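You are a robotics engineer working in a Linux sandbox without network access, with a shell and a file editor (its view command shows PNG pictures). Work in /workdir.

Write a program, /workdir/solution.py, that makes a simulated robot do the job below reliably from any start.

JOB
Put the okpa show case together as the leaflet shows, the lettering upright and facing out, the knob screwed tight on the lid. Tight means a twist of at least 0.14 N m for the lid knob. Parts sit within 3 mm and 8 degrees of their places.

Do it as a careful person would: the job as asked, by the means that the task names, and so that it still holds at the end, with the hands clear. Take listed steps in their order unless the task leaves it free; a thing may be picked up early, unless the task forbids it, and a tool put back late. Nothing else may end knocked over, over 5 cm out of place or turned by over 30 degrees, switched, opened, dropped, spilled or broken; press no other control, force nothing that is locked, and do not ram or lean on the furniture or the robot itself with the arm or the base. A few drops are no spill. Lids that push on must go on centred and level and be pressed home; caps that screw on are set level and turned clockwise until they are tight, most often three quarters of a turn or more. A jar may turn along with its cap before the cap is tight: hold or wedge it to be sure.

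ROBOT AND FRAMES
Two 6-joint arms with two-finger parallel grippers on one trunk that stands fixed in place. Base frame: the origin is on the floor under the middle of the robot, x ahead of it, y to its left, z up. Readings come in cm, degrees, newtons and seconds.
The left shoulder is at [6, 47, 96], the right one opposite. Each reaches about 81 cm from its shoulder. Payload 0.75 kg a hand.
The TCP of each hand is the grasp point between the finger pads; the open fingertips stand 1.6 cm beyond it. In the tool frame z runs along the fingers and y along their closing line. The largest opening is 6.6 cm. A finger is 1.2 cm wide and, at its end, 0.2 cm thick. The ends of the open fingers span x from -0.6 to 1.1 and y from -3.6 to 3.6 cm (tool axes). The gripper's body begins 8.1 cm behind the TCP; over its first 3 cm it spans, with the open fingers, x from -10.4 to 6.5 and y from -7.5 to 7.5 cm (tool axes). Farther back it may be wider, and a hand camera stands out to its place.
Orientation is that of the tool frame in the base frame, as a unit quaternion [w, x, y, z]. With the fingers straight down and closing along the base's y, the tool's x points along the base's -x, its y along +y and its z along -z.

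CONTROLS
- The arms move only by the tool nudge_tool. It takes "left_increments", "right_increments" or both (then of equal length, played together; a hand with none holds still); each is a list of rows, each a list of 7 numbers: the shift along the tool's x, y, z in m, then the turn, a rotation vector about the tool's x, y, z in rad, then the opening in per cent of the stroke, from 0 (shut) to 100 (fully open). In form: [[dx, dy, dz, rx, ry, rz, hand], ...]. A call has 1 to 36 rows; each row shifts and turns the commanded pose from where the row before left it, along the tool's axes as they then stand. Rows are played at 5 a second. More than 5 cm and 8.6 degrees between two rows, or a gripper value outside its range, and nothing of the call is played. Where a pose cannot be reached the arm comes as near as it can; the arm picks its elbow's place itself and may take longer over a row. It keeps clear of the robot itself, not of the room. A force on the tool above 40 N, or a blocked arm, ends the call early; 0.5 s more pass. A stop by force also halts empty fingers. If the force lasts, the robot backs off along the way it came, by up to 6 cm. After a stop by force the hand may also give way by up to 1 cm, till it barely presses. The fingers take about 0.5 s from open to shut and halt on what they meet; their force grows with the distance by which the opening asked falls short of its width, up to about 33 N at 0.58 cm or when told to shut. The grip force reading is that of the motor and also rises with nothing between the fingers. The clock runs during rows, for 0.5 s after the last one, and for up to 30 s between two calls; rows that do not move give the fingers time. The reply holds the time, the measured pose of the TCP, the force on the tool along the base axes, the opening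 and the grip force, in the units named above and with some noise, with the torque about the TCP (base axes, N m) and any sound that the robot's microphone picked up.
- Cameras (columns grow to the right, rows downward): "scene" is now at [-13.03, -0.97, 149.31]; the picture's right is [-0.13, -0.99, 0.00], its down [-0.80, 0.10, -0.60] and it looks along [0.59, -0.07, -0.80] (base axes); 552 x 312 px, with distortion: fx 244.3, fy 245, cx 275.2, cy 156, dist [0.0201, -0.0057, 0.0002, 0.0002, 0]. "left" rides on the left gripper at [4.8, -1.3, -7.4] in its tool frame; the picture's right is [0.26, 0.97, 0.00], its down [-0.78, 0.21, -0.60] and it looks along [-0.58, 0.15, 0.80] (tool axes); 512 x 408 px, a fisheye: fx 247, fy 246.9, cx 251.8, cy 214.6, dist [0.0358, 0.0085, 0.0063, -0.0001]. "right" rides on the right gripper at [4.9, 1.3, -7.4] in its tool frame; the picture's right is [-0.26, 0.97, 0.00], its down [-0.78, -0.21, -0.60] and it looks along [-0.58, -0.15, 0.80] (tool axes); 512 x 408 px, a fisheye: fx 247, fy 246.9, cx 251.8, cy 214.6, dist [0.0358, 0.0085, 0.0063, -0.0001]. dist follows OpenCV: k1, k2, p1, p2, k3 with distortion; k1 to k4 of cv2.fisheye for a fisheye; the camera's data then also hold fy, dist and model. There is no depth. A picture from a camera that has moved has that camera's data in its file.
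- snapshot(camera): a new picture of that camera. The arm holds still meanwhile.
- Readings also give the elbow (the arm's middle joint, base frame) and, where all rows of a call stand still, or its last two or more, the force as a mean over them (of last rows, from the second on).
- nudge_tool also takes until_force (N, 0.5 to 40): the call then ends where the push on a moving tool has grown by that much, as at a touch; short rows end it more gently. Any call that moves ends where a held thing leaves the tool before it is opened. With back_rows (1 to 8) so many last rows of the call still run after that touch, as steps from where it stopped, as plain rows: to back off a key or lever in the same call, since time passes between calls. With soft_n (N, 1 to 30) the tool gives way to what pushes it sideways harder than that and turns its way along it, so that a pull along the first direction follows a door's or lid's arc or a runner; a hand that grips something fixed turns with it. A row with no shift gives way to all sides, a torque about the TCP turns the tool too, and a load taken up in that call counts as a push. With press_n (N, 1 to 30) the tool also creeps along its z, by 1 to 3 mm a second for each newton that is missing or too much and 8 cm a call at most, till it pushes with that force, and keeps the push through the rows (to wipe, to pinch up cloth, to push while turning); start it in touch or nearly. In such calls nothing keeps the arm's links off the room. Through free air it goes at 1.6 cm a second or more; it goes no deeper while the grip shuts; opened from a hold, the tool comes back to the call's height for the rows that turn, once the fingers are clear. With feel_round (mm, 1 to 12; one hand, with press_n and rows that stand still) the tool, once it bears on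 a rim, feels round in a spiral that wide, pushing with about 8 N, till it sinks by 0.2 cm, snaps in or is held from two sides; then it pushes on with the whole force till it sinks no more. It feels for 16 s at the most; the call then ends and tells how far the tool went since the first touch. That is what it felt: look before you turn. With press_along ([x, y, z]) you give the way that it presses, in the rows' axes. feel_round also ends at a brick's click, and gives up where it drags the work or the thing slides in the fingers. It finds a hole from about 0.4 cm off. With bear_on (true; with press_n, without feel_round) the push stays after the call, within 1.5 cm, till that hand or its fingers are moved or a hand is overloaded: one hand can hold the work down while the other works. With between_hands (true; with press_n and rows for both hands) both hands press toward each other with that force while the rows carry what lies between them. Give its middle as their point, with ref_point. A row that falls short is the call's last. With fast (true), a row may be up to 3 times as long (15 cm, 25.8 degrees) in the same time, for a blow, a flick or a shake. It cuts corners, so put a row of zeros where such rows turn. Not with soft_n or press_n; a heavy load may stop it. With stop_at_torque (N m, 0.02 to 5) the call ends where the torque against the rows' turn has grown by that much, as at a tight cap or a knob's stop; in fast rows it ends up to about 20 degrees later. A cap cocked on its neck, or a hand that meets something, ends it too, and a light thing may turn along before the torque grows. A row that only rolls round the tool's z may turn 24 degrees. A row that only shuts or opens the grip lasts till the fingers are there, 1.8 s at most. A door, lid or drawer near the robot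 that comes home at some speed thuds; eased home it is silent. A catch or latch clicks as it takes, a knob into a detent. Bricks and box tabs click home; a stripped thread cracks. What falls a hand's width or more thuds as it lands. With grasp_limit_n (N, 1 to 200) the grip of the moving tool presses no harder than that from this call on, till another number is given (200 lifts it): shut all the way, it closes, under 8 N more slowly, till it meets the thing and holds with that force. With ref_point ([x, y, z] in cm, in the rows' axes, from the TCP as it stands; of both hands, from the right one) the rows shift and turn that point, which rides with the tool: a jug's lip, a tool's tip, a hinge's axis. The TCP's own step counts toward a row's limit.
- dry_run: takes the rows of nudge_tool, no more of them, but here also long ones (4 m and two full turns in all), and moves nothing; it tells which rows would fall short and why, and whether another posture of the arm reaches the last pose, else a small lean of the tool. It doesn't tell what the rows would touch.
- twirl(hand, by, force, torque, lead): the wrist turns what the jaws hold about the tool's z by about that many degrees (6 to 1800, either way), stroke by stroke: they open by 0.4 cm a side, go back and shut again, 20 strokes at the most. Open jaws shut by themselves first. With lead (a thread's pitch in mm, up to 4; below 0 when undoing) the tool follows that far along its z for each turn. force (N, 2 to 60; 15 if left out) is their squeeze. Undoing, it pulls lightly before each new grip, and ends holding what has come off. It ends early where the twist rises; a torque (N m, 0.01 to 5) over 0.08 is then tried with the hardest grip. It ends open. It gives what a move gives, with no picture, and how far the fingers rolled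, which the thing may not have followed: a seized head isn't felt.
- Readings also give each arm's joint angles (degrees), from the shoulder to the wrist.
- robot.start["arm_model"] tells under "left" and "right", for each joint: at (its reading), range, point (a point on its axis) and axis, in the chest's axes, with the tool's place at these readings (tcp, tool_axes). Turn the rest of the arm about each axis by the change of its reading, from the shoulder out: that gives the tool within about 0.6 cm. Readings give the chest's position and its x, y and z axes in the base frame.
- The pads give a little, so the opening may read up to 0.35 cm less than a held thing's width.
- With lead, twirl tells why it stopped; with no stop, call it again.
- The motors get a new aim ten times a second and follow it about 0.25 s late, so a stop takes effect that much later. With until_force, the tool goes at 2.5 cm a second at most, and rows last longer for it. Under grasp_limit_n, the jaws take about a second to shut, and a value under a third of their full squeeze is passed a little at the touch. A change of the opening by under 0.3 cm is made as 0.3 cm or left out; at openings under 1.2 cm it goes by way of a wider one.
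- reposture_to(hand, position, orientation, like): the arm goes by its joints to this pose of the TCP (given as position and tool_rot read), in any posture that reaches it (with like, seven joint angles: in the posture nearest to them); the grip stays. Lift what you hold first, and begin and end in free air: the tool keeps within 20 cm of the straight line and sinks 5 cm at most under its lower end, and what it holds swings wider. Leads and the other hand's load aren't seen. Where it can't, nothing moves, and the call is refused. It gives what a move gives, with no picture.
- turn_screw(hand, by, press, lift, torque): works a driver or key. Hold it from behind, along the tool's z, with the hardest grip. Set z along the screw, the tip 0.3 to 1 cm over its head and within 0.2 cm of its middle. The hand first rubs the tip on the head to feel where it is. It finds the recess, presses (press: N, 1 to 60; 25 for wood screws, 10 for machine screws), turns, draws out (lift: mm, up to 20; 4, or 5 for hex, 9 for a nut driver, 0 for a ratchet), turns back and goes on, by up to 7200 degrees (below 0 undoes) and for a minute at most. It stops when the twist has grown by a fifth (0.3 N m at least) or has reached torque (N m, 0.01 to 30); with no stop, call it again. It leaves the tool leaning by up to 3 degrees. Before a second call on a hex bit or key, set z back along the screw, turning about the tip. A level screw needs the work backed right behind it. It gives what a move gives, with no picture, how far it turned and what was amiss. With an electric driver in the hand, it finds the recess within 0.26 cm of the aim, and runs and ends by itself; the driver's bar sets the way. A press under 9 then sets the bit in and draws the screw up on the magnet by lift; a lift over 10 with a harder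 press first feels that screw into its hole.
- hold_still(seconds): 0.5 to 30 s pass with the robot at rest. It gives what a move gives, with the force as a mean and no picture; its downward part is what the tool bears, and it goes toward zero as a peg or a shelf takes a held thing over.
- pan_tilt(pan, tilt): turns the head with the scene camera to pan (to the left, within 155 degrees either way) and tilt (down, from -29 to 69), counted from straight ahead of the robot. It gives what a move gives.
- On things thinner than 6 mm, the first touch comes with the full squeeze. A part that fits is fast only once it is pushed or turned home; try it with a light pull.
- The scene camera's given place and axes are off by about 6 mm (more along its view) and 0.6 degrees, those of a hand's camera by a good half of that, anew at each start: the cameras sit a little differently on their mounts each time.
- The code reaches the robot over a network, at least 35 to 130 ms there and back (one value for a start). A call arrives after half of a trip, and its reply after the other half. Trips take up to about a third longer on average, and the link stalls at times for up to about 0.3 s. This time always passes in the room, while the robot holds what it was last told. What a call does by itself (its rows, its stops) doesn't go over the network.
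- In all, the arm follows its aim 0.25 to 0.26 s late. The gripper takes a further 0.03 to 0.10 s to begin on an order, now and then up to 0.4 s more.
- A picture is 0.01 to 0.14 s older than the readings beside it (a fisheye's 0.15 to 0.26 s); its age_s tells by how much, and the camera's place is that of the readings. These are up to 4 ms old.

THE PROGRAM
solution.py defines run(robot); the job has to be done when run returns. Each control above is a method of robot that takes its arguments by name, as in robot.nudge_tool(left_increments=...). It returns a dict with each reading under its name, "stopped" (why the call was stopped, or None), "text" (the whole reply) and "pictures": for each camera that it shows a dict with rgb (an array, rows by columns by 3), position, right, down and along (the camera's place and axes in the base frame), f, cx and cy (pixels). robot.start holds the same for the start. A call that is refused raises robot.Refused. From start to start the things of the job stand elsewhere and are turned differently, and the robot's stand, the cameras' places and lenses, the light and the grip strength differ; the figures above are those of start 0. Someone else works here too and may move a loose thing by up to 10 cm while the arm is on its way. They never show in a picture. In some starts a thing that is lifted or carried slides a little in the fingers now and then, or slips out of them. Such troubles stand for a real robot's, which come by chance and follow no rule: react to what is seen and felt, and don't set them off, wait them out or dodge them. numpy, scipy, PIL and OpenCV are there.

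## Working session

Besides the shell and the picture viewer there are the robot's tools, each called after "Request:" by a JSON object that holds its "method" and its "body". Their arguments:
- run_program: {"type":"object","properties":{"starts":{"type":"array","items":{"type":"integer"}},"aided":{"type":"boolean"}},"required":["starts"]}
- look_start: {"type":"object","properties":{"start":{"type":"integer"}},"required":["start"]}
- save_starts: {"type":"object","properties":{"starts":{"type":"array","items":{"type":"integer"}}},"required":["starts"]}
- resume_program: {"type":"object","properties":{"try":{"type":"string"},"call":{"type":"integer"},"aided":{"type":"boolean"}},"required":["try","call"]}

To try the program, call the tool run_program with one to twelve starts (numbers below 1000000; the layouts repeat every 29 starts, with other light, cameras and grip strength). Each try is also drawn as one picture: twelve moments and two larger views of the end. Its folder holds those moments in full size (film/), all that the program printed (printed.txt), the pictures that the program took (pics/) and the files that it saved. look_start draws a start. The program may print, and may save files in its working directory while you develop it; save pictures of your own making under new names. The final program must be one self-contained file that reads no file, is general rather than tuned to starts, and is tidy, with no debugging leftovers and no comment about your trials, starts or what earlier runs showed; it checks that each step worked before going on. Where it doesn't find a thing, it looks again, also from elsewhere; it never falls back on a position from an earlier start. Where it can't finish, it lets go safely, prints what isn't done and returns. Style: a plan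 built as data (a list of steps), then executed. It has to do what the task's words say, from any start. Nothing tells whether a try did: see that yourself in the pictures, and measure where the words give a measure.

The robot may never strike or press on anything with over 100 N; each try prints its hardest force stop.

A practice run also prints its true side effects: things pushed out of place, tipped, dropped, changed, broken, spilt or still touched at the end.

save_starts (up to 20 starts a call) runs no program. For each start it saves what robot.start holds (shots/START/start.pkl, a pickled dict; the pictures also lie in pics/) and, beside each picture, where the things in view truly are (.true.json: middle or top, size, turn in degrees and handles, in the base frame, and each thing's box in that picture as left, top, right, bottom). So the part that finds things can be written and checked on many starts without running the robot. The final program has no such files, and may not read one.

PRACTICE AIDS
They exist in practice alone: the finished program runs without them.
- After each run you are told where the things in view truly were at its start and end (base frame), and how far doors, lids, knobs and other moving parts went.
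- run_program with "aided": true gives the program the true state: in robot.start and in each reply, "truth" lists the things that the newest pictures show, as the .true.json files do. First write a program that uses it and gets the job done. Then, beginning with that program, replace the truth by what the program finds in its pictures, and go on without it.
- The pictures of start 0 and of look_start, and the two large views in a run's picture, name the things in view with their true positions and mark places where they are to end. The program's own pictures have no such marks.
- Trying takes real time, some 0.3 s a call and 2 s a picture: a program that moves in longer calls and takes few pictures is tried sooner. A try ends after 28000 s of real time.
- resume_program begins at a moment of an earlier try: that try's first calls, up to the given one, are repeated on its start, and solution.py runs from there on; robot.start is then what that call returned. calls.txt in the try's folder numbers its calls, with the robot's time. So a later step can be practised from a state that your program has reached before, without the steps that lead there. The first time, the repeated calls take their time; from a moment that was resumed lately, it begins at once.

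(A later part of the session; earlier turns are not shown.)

View /workdir/pics/a.png

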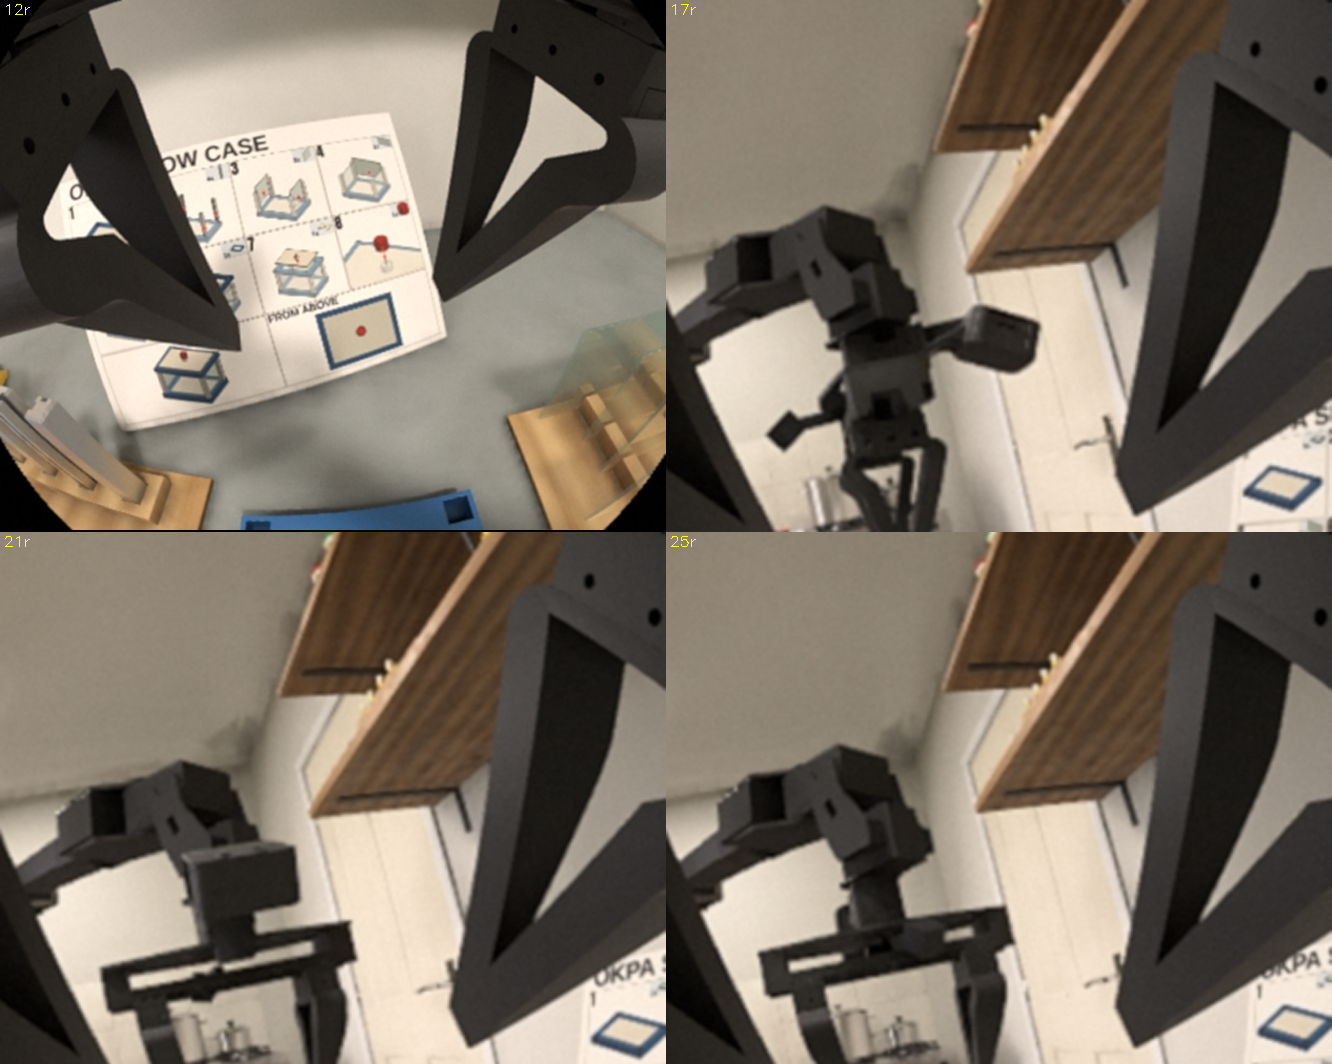

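```bash
cd /workdir; ls; ls runs; wc -l src/* dev/*; cat build.sh; cat src/c1_geometry.py src/c2_shapes.py
```

```text
__pycache__
build.sh
dev
pics
runs
shots
solution.py
src
start0
002_start1
004_start0
005_start0
006_start2
007_start0
008_start0
009_start1
010_start1
010_start3
   157 src/c1_geometry.py
   144 src/c2_shapes.py
   174 src/c3_vision.py
   155 src/c4_world.py
   115 src/c5_arm.py
   265 src/c6_planning.py
   116 src/c8_job.py
   142 src/c9_skills.py
    15 dev/a1.py
    22 dev/a10.py
     8 dev/a2.py
    14 dev/a3.py
    29 dev/a4.py
    31 dev/a5.py
    18 dev/a6.py
    26 dev/a7.py
    47 dev/a8.py
    11 dev/a9.py
    26 dev/b1.py
    22 dev/b2.py
    40 dev/b3.py
    17 dev/b4.py
    16 dev/b5.py
    30 dev/b6.py
    11 dev/b7.py
    23 dev/b8.py
    40 dev/common.py
    39 dev/e1.py
    22 dev/e2.py
    12 dev/e3.py
    14 dev/layouts.py
     6 dev/ls.py
    23 dev/lv.py
    43 dev/off.py
    16 dev/sheet.py
    55 dev/tail.py
    65 dev/v0.py
    99 dev/v1.py
    30 dev/x1.py
    50 dev/x2.py
    34 dev/x3.py
    67 dev/x_base.py
  2289 total
#!/bin/bash
# build.sh EXPERIMENT : development build
cd /workdir
cat src/c*.py dev/common.py "$@" dev/tail.py > solution.py
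python3 -m py_compile solution.py
"""Builds the okpa show case: plinth, posts, panes, top frame, lid and knob.

Lengths are in cm and angles in degrees.  A pose is a 4 x 4 matrix; a small change of a pose is a
6-vector (shift, rotation vector in radians) along its own axes.
"""
import itertools
from dataclasses import dataclass

import cv2
import numpy as np
from scipy.ndimage import gaussian_filter1d, maximum_filter1d
from scipy.sparse.csgraph import dijkstra
from scipy.spatial import ConvexHull
from scipy.spatial.transform import Rotation

X, Y, Z = np.eye(3)


class Trouble(Exception):
    """A step did not work out."""


# ---------------------------------------------------------------------------------------- geometry

def pose(rotation=np.eye(3), position=(0, 0, 0)):
    out = np.eye(4)
    out[:3, :3], out[:3, 3] = rotation, position
    return out


def shift(x=0.0, y=0.0, z=0.0):
    return pose(position=(x, y, z))


def turn(axis, degrees):
    """Rotation about the axis 'x', 'y' or 'z'; an array of angles gives an array of poses."""
    angle = np.radians(degrees)
    i, j = {'x': (1, 2), 'y': (2, 0), 'z': (0, 1)}[axis]
    out = np.tile(np.eye(4), np.shape(angle) + (1, 1))
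    out[..., i, i] = out[..., j, j] = np.cos(angle)
    out[..., j, i], out[..., i, j] = np.sin(angle), -np.sin(angle)
    return out


def inv(m):
    return pose(m[:3, :3].T, -m[:3, :3].T @ m[:3, 3])


def apply(m, points):
    return np.asarray(points, float) @ np.swapaxes(m[..., :3, :3], -1, -2) + (m[:3, 3] if m.ndim == 2 else m[:, None, :3, 3])


def exp(change):
    return pose(Rotation.from_rotvec(change[3:]).as_matrix(), change[:3])


def log(m):
    return np.r_[m[:3, 3], Rotation.from_matrix(m[:3, :3]).as_rotvec()]


def adjoint(m):
    r = m[:3, :3]
    return np.block([[r, np.cross(m[:3, 3], r.T).T], [np.zeros((3, 3)), r]])


def unit(v):
    return v / (np.linalg.norm(v, axis=-1, keepdims=True) + 1e-12)


def spread(*values):
    """Covariance from the standard deviations of three shifts (cm) and three turns (degrees)."""
    return np.diag(np.r_[values[:3], np.radians(values[3:])] ** 2)


def apart(a, b):
    """Distance and angle between two poses."""
    change = log(inv(a) @ b)
    return np.linalg.norm(change[:3]), np.degrees(np.linalg.norm(change[3:]))


def between(a, b, step=1.0, angle=3.0):
    """Poses on the straight way from a (left out) to b."""
    distance, degrees = apart(a, b)
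    count = int(max(1, np.ceil(distance / step), np.ceil(degrees / angle)))
    return [a @ exp(log(inv(a) @ b) * (i + 1) / count) for i in range(count)]


def heading(m):
    return np.degrees(np.arctan2(m[1, 0], m[0, 0]))


def wrap(degrees, period=360.0):
    return (degrees + period / 2) % period - period / 2


def flat(x, y, z, yaw):
    return shift(x, y, z) @ turn('z', yaw)


def pointing(azimuth, tilt, roll=0.0):
    """Tool orientation: fingers down, then tilted toward the azimuth, the camera on the low side."""
    return turn('z', azimuth) @ turn('y', 180 - tilt) @ turn('z', roll)


# -------------------------------------------------------------------------------------- kinematics

JOINT_RANGE = np.array([[-175, -104, 2, -175, -105, -175], [175, 70, 178, 175, 126, 175]], float)
UPPER_ARM, FOREARM, WRIST_TO_TCP = np.array([6.0, 0.0, 30.0]), 30.0, 20.0
REACH = 58.7


def shoulder(side):
    return np.array([6.0, 47.0 * side, 96.0])


def links(q, side):
    """Frames after each joint, then the tool's; q may be an array of postures."""
    q = np.moveaxis(np.asarray(q, float), -1, 0)
    steps = [shift(*shoulder(side)) @ turn('z', -side * q[0]), turn('y', q[1]),
             shift(*UPPER_ARM) @ turn('y', q[2] - 90), shift(FOREARM) @ turn('x', -side * q[3]),
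             turn('y', q[4]), turn('x', -side * q[5]), shift(WRIST_TO_TCP) @ turn('y', 90)]
    return list(itertools.accumulate(steps, np.matmul))


def forward(q, side):
    return links(q, side)[-1]


def screws(q, side):
    """Twist of the tool in the base frame for each radian of each joint."""
    axes = (-side * Z, Y, Y, -side * X, Y, -side * X)
    return np.array([adjoint(link)[:, 3:] @ axis for link, axis in zip(links(q, side), axes)]).T


def stretch(tool, side):
    """Distance from the shoulder to the wrist."""
    return np.linalg.norm(tool[:3, 3] - WRIST_TO_TCP * tool[:3, 2] - shoulder(side))


def inverse(tool, side):
    """Joint angles for a tool pose, elbow up and wrist bent the usual way."""
    wrist = tool[:3, 3] - WRIST_TO_TCP * tool[:3, 2] - shoulder(side)
    upper, span = np.linalg.norm(UPPER_ARM), np.linalg.norm(wrist)
    crank = np.degrees(np.arctan2(UPPER_ARM[0], UPPER_ARM[2]))

    def corner(a, b, opposite):
        return np.degrees(np.arccos(np.clip((a * a + b * b - opposite ** 2) / (2 * a * b), -1, 1)))

    waist = np.degrees(np.arctan2(wrist[1], wrist[0]))
    lift = np.degrees(np.arccos(wrist[2] / span)) - corner(upper, span, FOREARM) - crank
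    elbow = 180 - corner(upper, FOREARM, span) + crank
    r = inv(turn('z', waist) @ turn('y', lift + elbow - 90)) @ tool @ turn('y', -90)
    first, bend, last = np.degrees([np.arctan2(r[1, 0], -r[2, 0]), np.arccos(np.clip(r[0, 0], -1, 1)),
                                    np.arctan2(r[0, 1], r[0, 2])])
    return np.array([-side * waist, lift, elbow, -side * first, bend, -side * last])


# ------------------------------------------------------------------------------------------ shapes

@dataclass
class Edge:
    """An edge between two faces (or round a mark, with one normal) and how its inner side looks."""
    start: np.ndarray
    end: np.ndarray
    normal: np.ndarray
    other: np.ndarray | None
    cue: str


@dataclass
class Shape:
    """Edges for the cameras, boxes (low and high corner) for collisions, and boxes that block the view."""
    edges: list
    boxes: list
    screens: list | None = None

    def __post_init__(self):
        self.screens = self.boxes if self.screens is None else self.screens

    def points(self, spacing=1.5):
        return np.vstack([box_points(low, high, spacing) for low, high in self.boxes])


def box_points(low, high, spacing):
    axes = [np.linspace(a, b, int(np.ceil((b - a) / spacing)) + 1) for a, b in zip(low, high)]
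    grid = np.stack(np.meshgrid(*axes), -1).reshape(-1, 3)
    return grid[(np.isclose(grid, low) | np.isclose(grid, high)).any(1)]


def oblong(half_x, half_y, x=0.0, y=0.0):
    return [(x + half_x, y + half_y), (x - half_x, y + half_y), (x - half_x, y - half_y), (x + half_x, y - half_y)]


def block(half_x, half_y, bottom, top, x=0.0, y=0.0):
    return np.array([x - half_x, y - half_y, bottom]), np.array([x + half_x, y + half_y, top])


def prism(outline, bottom, top, cue, which='top bottom sides'):
    """Edges of an upright prism; a clockwise outline gives those of a hole."""
    outline = np.array(outline, float)
    normals = [unit(np.array([dy, -dx, 0])) for dx, dy in np.roll(outline, -1, 0) - outline]
    edges = []
    for i, (a, b) in enumerate(zip(outline, np.roll(outline, -1, 0))):
        if 'top' in which:
            edges.append(Edge(np.r_[a, top], np.r_[b, top], Z, normals[i], cue))
        if 'bottom' in which:
            edges.append(Edge(np.r_[a, bottom], np.r_[b, bottom], -Z, normals[i], cue))
        if 'sides' in which and np.cross(normals[i - 1], normals[i])[2] > 0:
            edges.append(Edge(np.r_[a, bottom], np.r_[a, top], normals[i - 1], normals[i], cue))
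    return edges


def mark(outline, height, cue):
    return [Edge(e.start, e.end, Z, None, cue) for e in prism(outline, height, height, cue, 'top')]


def circle(radius, count):
    angles = 2 * np.pi * np.arange(count) / count
    return np.c_[np.cos(angles), np.sin(angles)] * radius


CORNERS = ((1, 1), (-1, 1), (-1, -1), (1, -1))
CASE_HALF, SOCKET_AT = (13.0, 9.5), np.array([11.5, 8.0])
PLINTH_TOP, SOCKET_DEPTH, SOCKET_HALF = 2.6, 1.8, 1.05
POST_HALF, POST_LENGTH, GROOVE_HALF, GROOVE_DEPTH, BEVEL = 1.0, 15.5, 0.2, 0.5, (0.15, 0.3)
PANE_HEIGHT, PANE_HALF, LONG_PANE, SHORT_PANE = 12.6, 0.15, 10.9, 7.4
FRAME_HEIGHT, FRAME_INNER, FRAME_SOCKET = 1.8, (10.0, 6.5), 1.1
LID_HALF, LID_PLATE, LID_PLUG, BOSS_RADIUS, BOSS_TOP, STUD_TOP = (11.2, 7.7), (0.8, 1.3), (9.9, 6.4), 1.3, 2.7, 3.8
KNOB_RADIUS, KNOB_HEIGHT = 1.68, 2.4
BOARD_HALF, BOARD_TOP, RACK_TOP = (16.0, 14.0), 0.9, 2.7
POST_RACK = [block(2.3, 11.5, BOARD_TOP, RACK_TOP, 12.55, 1.5)]
POST_STANDS = [flat(12.55, y, BOARD_TOP, yaw) for y, yaw in ((-7.5, 0), (-1.5, 180), (4.5, -90), (10.5, 90))]
PANE_RACK = [block(7.15, 0.8, BOARD_TOP, 3.0, 9.15, y) for y in (5, -5)]
PANE_STANDS = [flat(x, 0, BOARD_TOP, -90) for x in (3.6, 7.3, 11.0, 14.7)]
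LEAFLET, LEAFLET_LEAN = (42.0, 31.0), 38.0


def plinth_shape():
    edges = prism(oblong(*CASE_HALF), 0, PLINTH_TOP, 'blue') + mark(oblong(10, 6.5), PLINTH_TOP + 0.08, '-blue')
    for corner in CORNERS:
        edges += mark(oblong(SOCKET_HALF, SOCKET_HALF, *SOCKET_AT * corner), PLINTH_TOP, '-light')
    return Shape(edges, [block(*CASE_HALF, 0, PLINTH_TOP)])


def post_shape():
    """The grooves face +x and +y; the ends are bevelled and the grooves flare there."""
    (inset, rise), a, g, d = BEVEL, POST_HALF, GROOVE_HALF, POST_HALF - GROOVE_DEPTH

    def outline(a, g):
        return [(-a, -a), (a, -a), (a, -g), (d, -g), (d, g), (a, g), (a, a), (g, a), (g, d), (-g, d), (-g, a), (-a, a)]

    edges = prism(outline(a, g), rise, POST_LENGTH - rise, 'any', 'sides')
    for end, up, which in ((0, -1, 'bottom'), (POST_LENGTH, 1, 'top')):
        level = end - up * rise
        for outer, inner in zip(prism(outline(a, g), level, level, 'any', which), prism(outline(a - inset, g + inset), end, end, 'any', which)):
            if outer.start @ outer.other > d + 0.1:
                bevel = unit(outer.other * rise + inner.normal * inset)
                edges += [Edge(inner.start, inner.end, inner.normal, bevel, 'any'), Edge(outer.start, outer.end, outer.other, bevel, 'any')]
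    cores = [((-a, -a), (d, d)), ((d, -a), (a, -g)), ((-a, d), (-g, a)), ((g, g), (a, a))]
    return Shape(edges, [block(a, a, 0, POST_LENGTH)], [(np.r_[low, rise], np.r_[high, POST_LENGTH - rise]) for low, high in cores])


def pane_shape(half_length):
    return Shape(prism(oblong(half_length, PANE_HALF), 0, PANE_HEIGHT, 'any'), [block(half_length, PANE_HALF, 0, PANE_HEIGHT)], [])


def frame_shape():
    (a, b), (c, d) = CASE_HALF, FRAME_INNER
    edges = prism(oblong(a, b), 0, FRAME_HEIGHT, 'blue') + prism(oblong(c, d)[::-1], 0, FRAME_HEIGHT, 'blue')
    return Shape(edges, [block((a - c) / 2, b, 0, FRAME_HEIGHT, x=s * (a + c) / 2) for s in (1, -1)]
                 + [block(a, (b - d) / 2, 0, FRAME_HEIGHT, y=s * (b + d) / 2) for s in (1, -1)])


def lid_shape():
    return Shape(prism(oblong(*LID_HALF), *LID_PLATE, 'light'),
                 [block(*LID_HALF, *LID_PLATE), block(*LID_PLUG, 0, LID_PLATE[0]), block(0.9, 0.9, LID_PLATE[1], BOSS_TOP)])


def knob_shape():
    return Shape(prism(circle(KNOB_RADIUS, 10), 0, KNOB_HEIGHT, 'red'), [block(1.15, 1.15, 0, KNOB_HEIGHT)])


def board_shape(rack):
    return Shape(prism(oblong(*BOARD_HALF), 0, BOARD_TOP, 'wood'), [block(*BOARD_HALF, 0, BOARD_TOP), *rack])


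def leaflet_shape():
    return Shape([], [block(1, LEAFLET[0] / 2, 0, LEAFLET[1], x=1)], [])


def finger_corners(opening, side):
    """Corners of the hull of one finger, in the tool frame."""
    sections = [(1.56, (-0.13, 0.83), (0.0, 0.23)), (-4.5, (-2.3, 2.7), (0.4, 2.9)), (-8.1, (-2.6, 2.7), (0.4, 3.6))]
    return np.array([(x, side * (y + opening / 2), z) for z, xs, ys in sections for x in xs for y in ys])


GRIPPER_BOXES = [(np.array([-10.4, -7.5, -11.5]), np.array([3.0, 7.5, -8.1])),
                 (np.array([3.0, -3.5, -11.5]), np.array([6.8, 3.5, -6.6])),
                 (np.array([-5.0, -4.0, -22.0]), np.array([4.0, 4.0, -11.5]))]
```

```bash
cd /workdir; cat src/c3_vision.py src/c4_world.py
```

```text
# ------------------------------------------------------------------------------------------ vision

class Picture:
    def __init__(self, data):
        self.rgb = np.asarray(data['rgb'], np.float32)
        self.focal, self.centre = np.array([data['f'], data.get('fy', data['f'])]), np.array([data['cx'], data['cy']])
        self.dist, self.fisheye = np.r_[data.get('dist', []), np.zeros(5)], data.get('model') == 'fisheye'
        axes = np.array([data['right'], data['down'], data['along']]).T
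        self.given = pose(Rotation.from_matrix(axes).as_matrix(), data['position'])

    def project(self, points):
        """Pixels of points given in the camera's frame."""
        k, xy = self.dist, points[..., :2]
        if self.fisheye:
            radius = np.linalg.norm(xy, axis=-1, keepdims=True) + 1e-9
            t = np.minimum(np.arctan2(radius, points[..., 2:]), 1.6)
            return xy / radius * t * (1 + k[0] * t ** 2 + k[1] * t ** 4 + k[2] * t ** 6 + k[3] * t ** 8) * self.focal + self.centre
        xy = xy / np.maximum(points[..., 2:], 1e-3)
        r2 = np.minimum((xy ** 2).sum(-1, keepdims=True), 3)
        return xy * (1 + k[0] * r2 + k[1] * r2 ** 2) * self.focal + self.centre

    def contains(self, pixels, border=5):
        inside = ((pixels > border) & (pixels < np.array(self.rgb.shape[1::-1]) - 1 - border)).all(-1)
        return inside & (np.linalg.norm(pixels - self.centre, axis=-1) < 277 - border) if self.fisheye else inside

    def colours(self, pixels):
        pixels = pixels.astype(np.float32)
        return np.maximum(cv2.remap(self.rgb, pixels[..., 0], pixels[..., 1], cv2.INTER_CUBIC, borderMode=cv2.BORDER_REPLICATE), 0)


def cues(rgb):
    red, green, blue = np.moveaxis(rgb, -1, 0)
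    total = red + green + blue + 30
    return {'blue': (blue - red) / total * 4, 'wood': (red - blue) / total * 7, 'red': (red - green) / total * 3,
            'light': np.log(total) * 2.5}


def box_planes(low, high):
    return np.r_[np.c_[np.eye(3), -high], np.c_[-np.eye(3), low]]


def hidden(points, eye, solids):
    """Which points lie behind one of the convex solids (planes with outward normals)."""
    out = np.zeros(len(points), bool)
    for planes in solids:
        near, far = points @ planes[:, :3].T + planes[:, 3] + 0.03, planes[:, :3] @ eye + planes[:, 3] + 0.03
        crossing = near / np.where(near == far, 1e-9, near - far)
        enter, leave = np.where(near > far, crossing, 0).max(1), np.where(near <= far, crossing, 1).min(1)
        out |= np.maximum(enter, 0) < np.minimum(leave, 1)
    return out


@dataclass
class Probes:
    """Points on the visible edges of a shape, with the edge's direction and its inner side."""
    point: np.ndarray
    along: np.ndarray
    inward: np.ndarray
    cue: np.ndarray
    edge: np.ndarray


def probes(shape, camera, picture, solids, spacing=4.0):
    """The camera's pose and the solids are given in the shape's frame."""
    rows, eye, to_camera = [], camera[:3, 3], inv(camera)
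    for index, edge in enumerate(shape.edges):
        along = unit(edge.end - edge.start)
        sight = eye - edge.start
        sight = unit(sight - along * (sight @ along))
        facing = [sight @ n for n in (edge.normal, edge.other) if n is not None]
        if max(facing) < (0.1 if edge.other is None else 0):
            continue
        inward = np.cross(edge.normal, along) if edge.other is None else -edge.normal - edge.other
        cue = 'crease' if edge.other is not None and min(facing) > 0 else edge.cue
        line = np.linspace(edge.start, edge.end, 40)
        length = np.r_[0, np.cumsum(np.linalg.norm(np.diff(picture.project(apply(to_camera, line)), axis=0), axis=1))]
        if length[-1] > 6:
            count = min(int((length[-1] - 6) / spacing) + 1, 40)
            places = np.linspace(3, length[-1] - 3, 2 * count + 1)[1::2]
            rows += [(edge.start + t * (edge.end - edge.start), along, inward, cue, index)
                     for t in np.interp(places, length, np.linspace(0, 1, 40))]
    if not rows:
        return None
    columns = [np.array(column) for column in zip(*rows)]
    seen = picture.contains(picture.project(apply(to_camera, columns[0]))) & ~hidden(columns[0], eye, solids)
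    return Probes(*[column[seen] for column in columns]) if seen.sum() >= 8 else None


def scan(picture, camera, probe, width):
    """Looks across each probe: pixel, normal, offsets, gradient in linear light, and likeness to the edge."""
    to_camera = inv(camera)
    pixel, ahead, inside = (picture.project(apply(to_camera, probe.point + 0.01 * d)) for d in (0, probe.along, probe.inward))
    tangent = unit(ahead - pixel)
    normal = tangent[:, ::-1] * [1, -1]
    normal *= np.where(((inside - pixel) * normal).sum(1) < 0, -1, 1)[:, None]
    offsets = np.arange(-width - 4, width + 4.1, 0.5)
    line = pixel[:, None] + normal[:, None] * offsets[:, None]
    colour = np.mean([picture.colours(line + tangent[:, None] * k) for k in range(-2, 3)], 0)
    contrast, gradient = (np.linalg.norm(gaussian_filter1d(c, 1.2, axis=1, order=1), axis=2) for c in (colour, colour ** 2))
    likeness = contrast / (contrast + 2.5) * picture.contains(line, 1)
    maps = cues(colour)
    for cue in set(probe.cue) - {'any'}:
        rows = probe.cue == cue
        if cue == 'crease':
            likeness[rows] *= 0.5
        else:
            level = maps[cue.strip('-')][rows] * (-1 if cue[0] == '-' else 1)
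            likeness[rows] *= np.clip(2 * (np.roll(level, -5, 1) - np.roll(level, 5, 1)) - 0.2, 0, 1)
    return pixel, normal, offsets[8:-8], gradient[:, 8:-8], likeness[:, 8:-8]


def nearest_edges(offsets, gradient, likeness):
    """For each probe the offset of the best edge near it, to a fraction of a pixel, and its likeness."""
    rows = np.arange(len(gradient))
    likeness = likeness * (gradient >= np.roll(gradient, 1, 1)) * (gradient >= np.roll(gradient, -1, 1))
    likeness[:, [0, -1]] = 0
    at = np.clip((likeness * np.exp(-0.5 * (offsets / 1.5) ** 2)).argmax(1), 1, len(offsets) - 2)
    before, top, after = (gradient[rows, at + k] for k in (-1, 0, 1))
    return offsets[at] + np.clip(0.25 * (before - after) / np.minimum(before - 2 * top + after, -1e-6), -0.5, 0.5), likeness[rows, at]


@dataclass
class Match:
    """Camera pose in a shape's frame as its edges give it, with the information and the share of edges found."""
    camera: np.ndarray
    information: np.ndarray
    slope: np.ndarray
    share: float
    count: int
    probe: Probes
    found: np.ndarray


def match(picture, shape, guess, covariance, solids):
    """Fits a shape to a picture: a random search within the covariance, then robust least squares."""
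    random, prior, change = np.random.default_rng(0), np.linalg.inv(covariance), np.zeros(6)
    width = None
    for finishing in range(8):
        camera = guess @ exp(change)
        probe = probes(shape, camera, picture, solids)
        if probe is None:
            return None
        base = picture.project(apply(inv(camera), probe.point))
        motion = np.stack([picture.project(apply(inv(guess @ exp(change + 1e-4 * d)), probe.point)) - base for d in np.eye(6)], -1) / 1e-4
        if width is None:
            doubt = np.percentile(np.sqrt(np.einsum('nij,jk,nik->n', motion, covariance, motion)), 75)
            width, scope = float(np.clip(np.ceil(2.5 * doubt), 4, 32)), 1.0
        pixel, normal, offsets, gradient, likeness = scan(picture, camera, probe, width)
        jacobian, rows = np.einsum('ni,nij->nj', normal, motion), np.arange(len(pixel))
        weight = np.minimum(1, 5 / np.bincount(probe.edge)[probe.edge])
        if width >= 4:
            mean, scatter = np.zeros(6), covariance * scope ** 2 * 1.5
            for blur in width / np.array([5, 7, 10, 14, 20]):
                score = gaussian_filter1d(maximum_filter1d(likeness ** 2, 2 * int(blur) + 1, axis=1), 2 * blur, axis=1, mode='constant')
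                trials = random.multivariate_normal(mean, scatter, 1200, method='eigh', check_valid='ignore')
                columns = np.clip(np.rint(2 * (trials @ jacobian.T + width)).astype(int), 0, len(offsets) - 1)
                total = score[rows, columns] @ np.sqrt(weight) - 0.25 * np.einsum('ni,ij,nj->n', trials + change, prior, trials + change)
                best = trials[np.argsort(-total)[:50]]
                mean, scatter = best.mean(0), np.cov(best.T) * 1.5
            change, width, scope = change + mean, (np.ceil(width * 0.45) if width > 9 else 3.0), scope * 0.45
            continue
        (offset, quality), step = nearest_edges(offsets, gradient, likeness), np.zeros(6)
        for _ in range(8):
            trust = weight * quality ** 2 * (quality > 0.12) / (1 + ((offset - jacobian @ step) / (0.3 * width)) ** 2) ** 2 / 0.35 ** 2
            information = jacobian.T @ (jacobian * trust[:, None])
            step = np.linalg.solve(information + prior, jacobian.T @ (trust * offset) - prior @ change)
        change, width = change + step, width - 0.5
        if width < 2:
            break
    residual = offset - jacobian @ step
    found = (quality > 0.2) & (np.abs(residual) < 1)
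    return Match(guess @ exp(change), information, jacobian.T @ (trust * residual), found.mean(), int(found.sum()), probe, found)


# ----------------------------------------------------------------------------- estimate of the room

class Thing:
    """A frame that rides on its parent, with six entries in the world's covariance."""

    def __init__(self, world, name, parent, local, covariance, shape=None):
        self.world, self.name, self.parent, self.local, self.shape = world, name, parent, local, shape
        self.at = world.enrol(self, covariance)

    @property
    def pose(self):
        return self.local if self.parent is None else self.parent.pose @ self.local

    def jacobian(self):
        out = np.zeros((6, len(self.world.covariance))) if self.parent is None else self.parent.jacobian()
        out[:, self.at] += adjoint(self.pose)
        return out

    def correct(self, change):
        self.local = self.local @ exp(change)

    def solids(self):
        return [] if self.shape is None else [box_planes(*box) @ inv(self.pose) for box in self.shape.screens]


class Hand:
    """The true tool frame: the read joint angles plus lasting offsets and backlash."""
    OFFSET, PLAY, PLAY_TRAVEL = 2.0, np.array([0.17, 0.08, 0.08, 0.15, 0.12, 0.2]), np.array([0.5, 10, 10, 1, 3, 0.5])

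    def __init__(self, world, name, readings):
        self.world, self.name, self.side, self.shape = world, name, 1 if name == 'left' else -1, None
        self.base = Thing(world, name + ' base', None, shift(*shoulder(self.side)), spread(0.15, 0.15, 0.15, 0.15, 0.15, 0.15))
        self.at = world.enrol(self, np.diag(np.radians(np.r_[[self.OFFSET] * 6, self.PLAY]) ** 2))
        self.errors, self.joints = np.zeros(12), None
        self.take(readings)

    def take(self, readings):
        w, *xyz = readings[self.name + '_tool_rot']
        self.read = pose(Rotation.from_quat([*xyz, w]).as_matrix(), readings[self.name + '_position'])
        self.opening, self.force = readings[self.name + '_opening'], np.array(readings[self.name + '_contact_force'])
        joints = np.delete(np.array(readings[self.name + '_joint angles'], float), 2)
        if self.joints is not None:
            self.slacken(np.maximum(np.abs(joints - self.joints) - 0.11, 0))
        self.joints = joints

    def slacken(self, travel):
        """Joints that have moved forget their backlash, and their offsets drift a little."""
        keep, covariance = np.r_[np.ones(6), np.exp(-travel / self.PLAY_TRAVEL)], self.world.covariance
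        self.errors *= keep
        covariance[self.at] *= keep[:, None]
        covariance[:, self.at] *= keep
        covariance[self.at, self.at] += np.diag(np.radians(1) ** 2 * np.r_[0.015 ** 2 * travel, self.PLAY ** 2 * (1 - keep[6:] ** 2)])

    @property
    def offsets(self):
        return self.errors[:6] + self.errors[6:]

    @property
    def mount(self):
        return self.base.pose @ shift(*-shoulder(self.side))

    @property
    def pose(self):
        return self.mount @ forward(self.joints + self.offsets, self.side) @ inv(forward(self.joints, self.side)) @ self.read

    def posture(self, tool):
        """Joint readings at which the tool truly has this pose."""
        return inverse(inv(self.mount) @ tool, self.side) - self.offsets

    def jacobian(self):
        out = self.base.jacobian()
        out[:, self.at] = np.tile(screws(self.joints + self.offsets, self.side), 2)
        return out

    def correct(self, change):
        self.errors = self.errors + np.degrees(change)

    def solids(self):
        back, forearm = inv(self.pose), inv(links(self.joints + self.offsets, self.side)[2])
        hulls = [ConvexHull(finger_corners(self.opening, side)).equations - [0, 0, 0, 0.1] for side in (1, -1)]
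        hulls += [box_planes(*GRIPPER_BOXES[0]), box_planes(*GRIPPER_BOXES[2])]
        return [planes @ back for planes in hulls] + [box_planes(*block(17, 3.5, -3.5, 3.5, x=15)) @ forearm]


class World:
    """One Kalman filter over the arms' errors, the cameras' mounts and the poses of all things."""

    def __init__(self):
        self.members, self.covariance = [], np.zeros((0, 0))

    def enrol(self, member, covariance):
        at = slice(len(self.covariance), len(self.covariance) + len(covariance))
        self.covariance = np.pad(self.covariance, (0, len(covariance)))
        self.covariance[at, at] = covariance
        self.members.append(member)
        return at

    def relation(self, frame, base):
        """Pose of a frame in another, and how it changes with the state."""
        return inv(base.pose) @ frame.pose, adjoint(inv(frame.pose)) @ (frame.jacobian() - base.jacobian())

    def doubt(self, frame, base):
        jacobian = self.relation(frame, base)[1]
        return jacobian @ self.covariance @ jacobian.T + spread(*[0.003] * 6)

    def fuse(self, frame, base, measured, information, slope=np.zeros(6)):
        """Takes in a measured pose of a frame in another."""
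        total = np.zeros(len(self.covariance))
        for _ in range(3):
            now, jacobian = self.relation(frame, base)
            gain = self.covariance @ jacobian.T @ np.linalg.inv(np.eye(6) + information @ jacobian @ self.covariance @ jacobian.T)
            change = gain @ (slope + information @ (jacobian @ total - log(inv(measured) @ now))) - total
            for member in self.members:
                member.correct(change[member.at])
            total += change
        self.covariance -= gain @ information @ jacobian @ self.covariance
        self.covariance = (self.covariance + self.covariance.T) / 2

    def attach(self, thing, parent):
        """From now on the thing rides on this parent, where it is."""
        local, jacobian = self.relation(thing, parent)
        mapping = np.eye(len(self.covariance))
        mapping[thing.at] = jacobian
        self.covariance = mapping @ self.covariance @ mapping.T
        thing.parent, thing.local = parent, local

    def put(self, thing, parent, local, covariance):
        """Forgets where the thing was and starts from this guess."""
        self.covariance[thing.at] = self.covariance[:, thing.at] = 0
        self.covariance[thing.at, thing.at] = covariance
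        thing.parent, thing.local = parent, local

    def loosen(self, thing, covariance, about=np.eye(4)):
        """The thing may have moved by this much, counted at a frame given in its own."""
        self.covariance[thing.at, thing.at] += adjoint(about) @ covariance @ adjoint(about).T

    def measure(self, picture, camera, thing, extra=np.zeros((6, 6))):
        guess = inv(thing.pose) @ camera.pose
        solids = [planes @ thing.pose for member in self.members for planes in member.solids()]
        back = adjoint(inv(guess))
        return match(picture, thing.shape, guess, self.doubt(camera, thing) + back @ extra @ back.T, solids)

    def observe(self, picture, camera, thing, share=0.45):
        """Refines the estimate with the thing's edges in this picture, if enough of them are there."""
        result = self.measure(picture, camera, thing)
        good = result is not None and result.share >= share and result.count >= 10
        if good:
            self.fuse(camera, thing, result.camera, result.information, result.slope)
        self.seen(picture, camera, thing, result, good)  # DEV
        return good

    def seen(self, *a):  # DEV
        pass  # DEV
```

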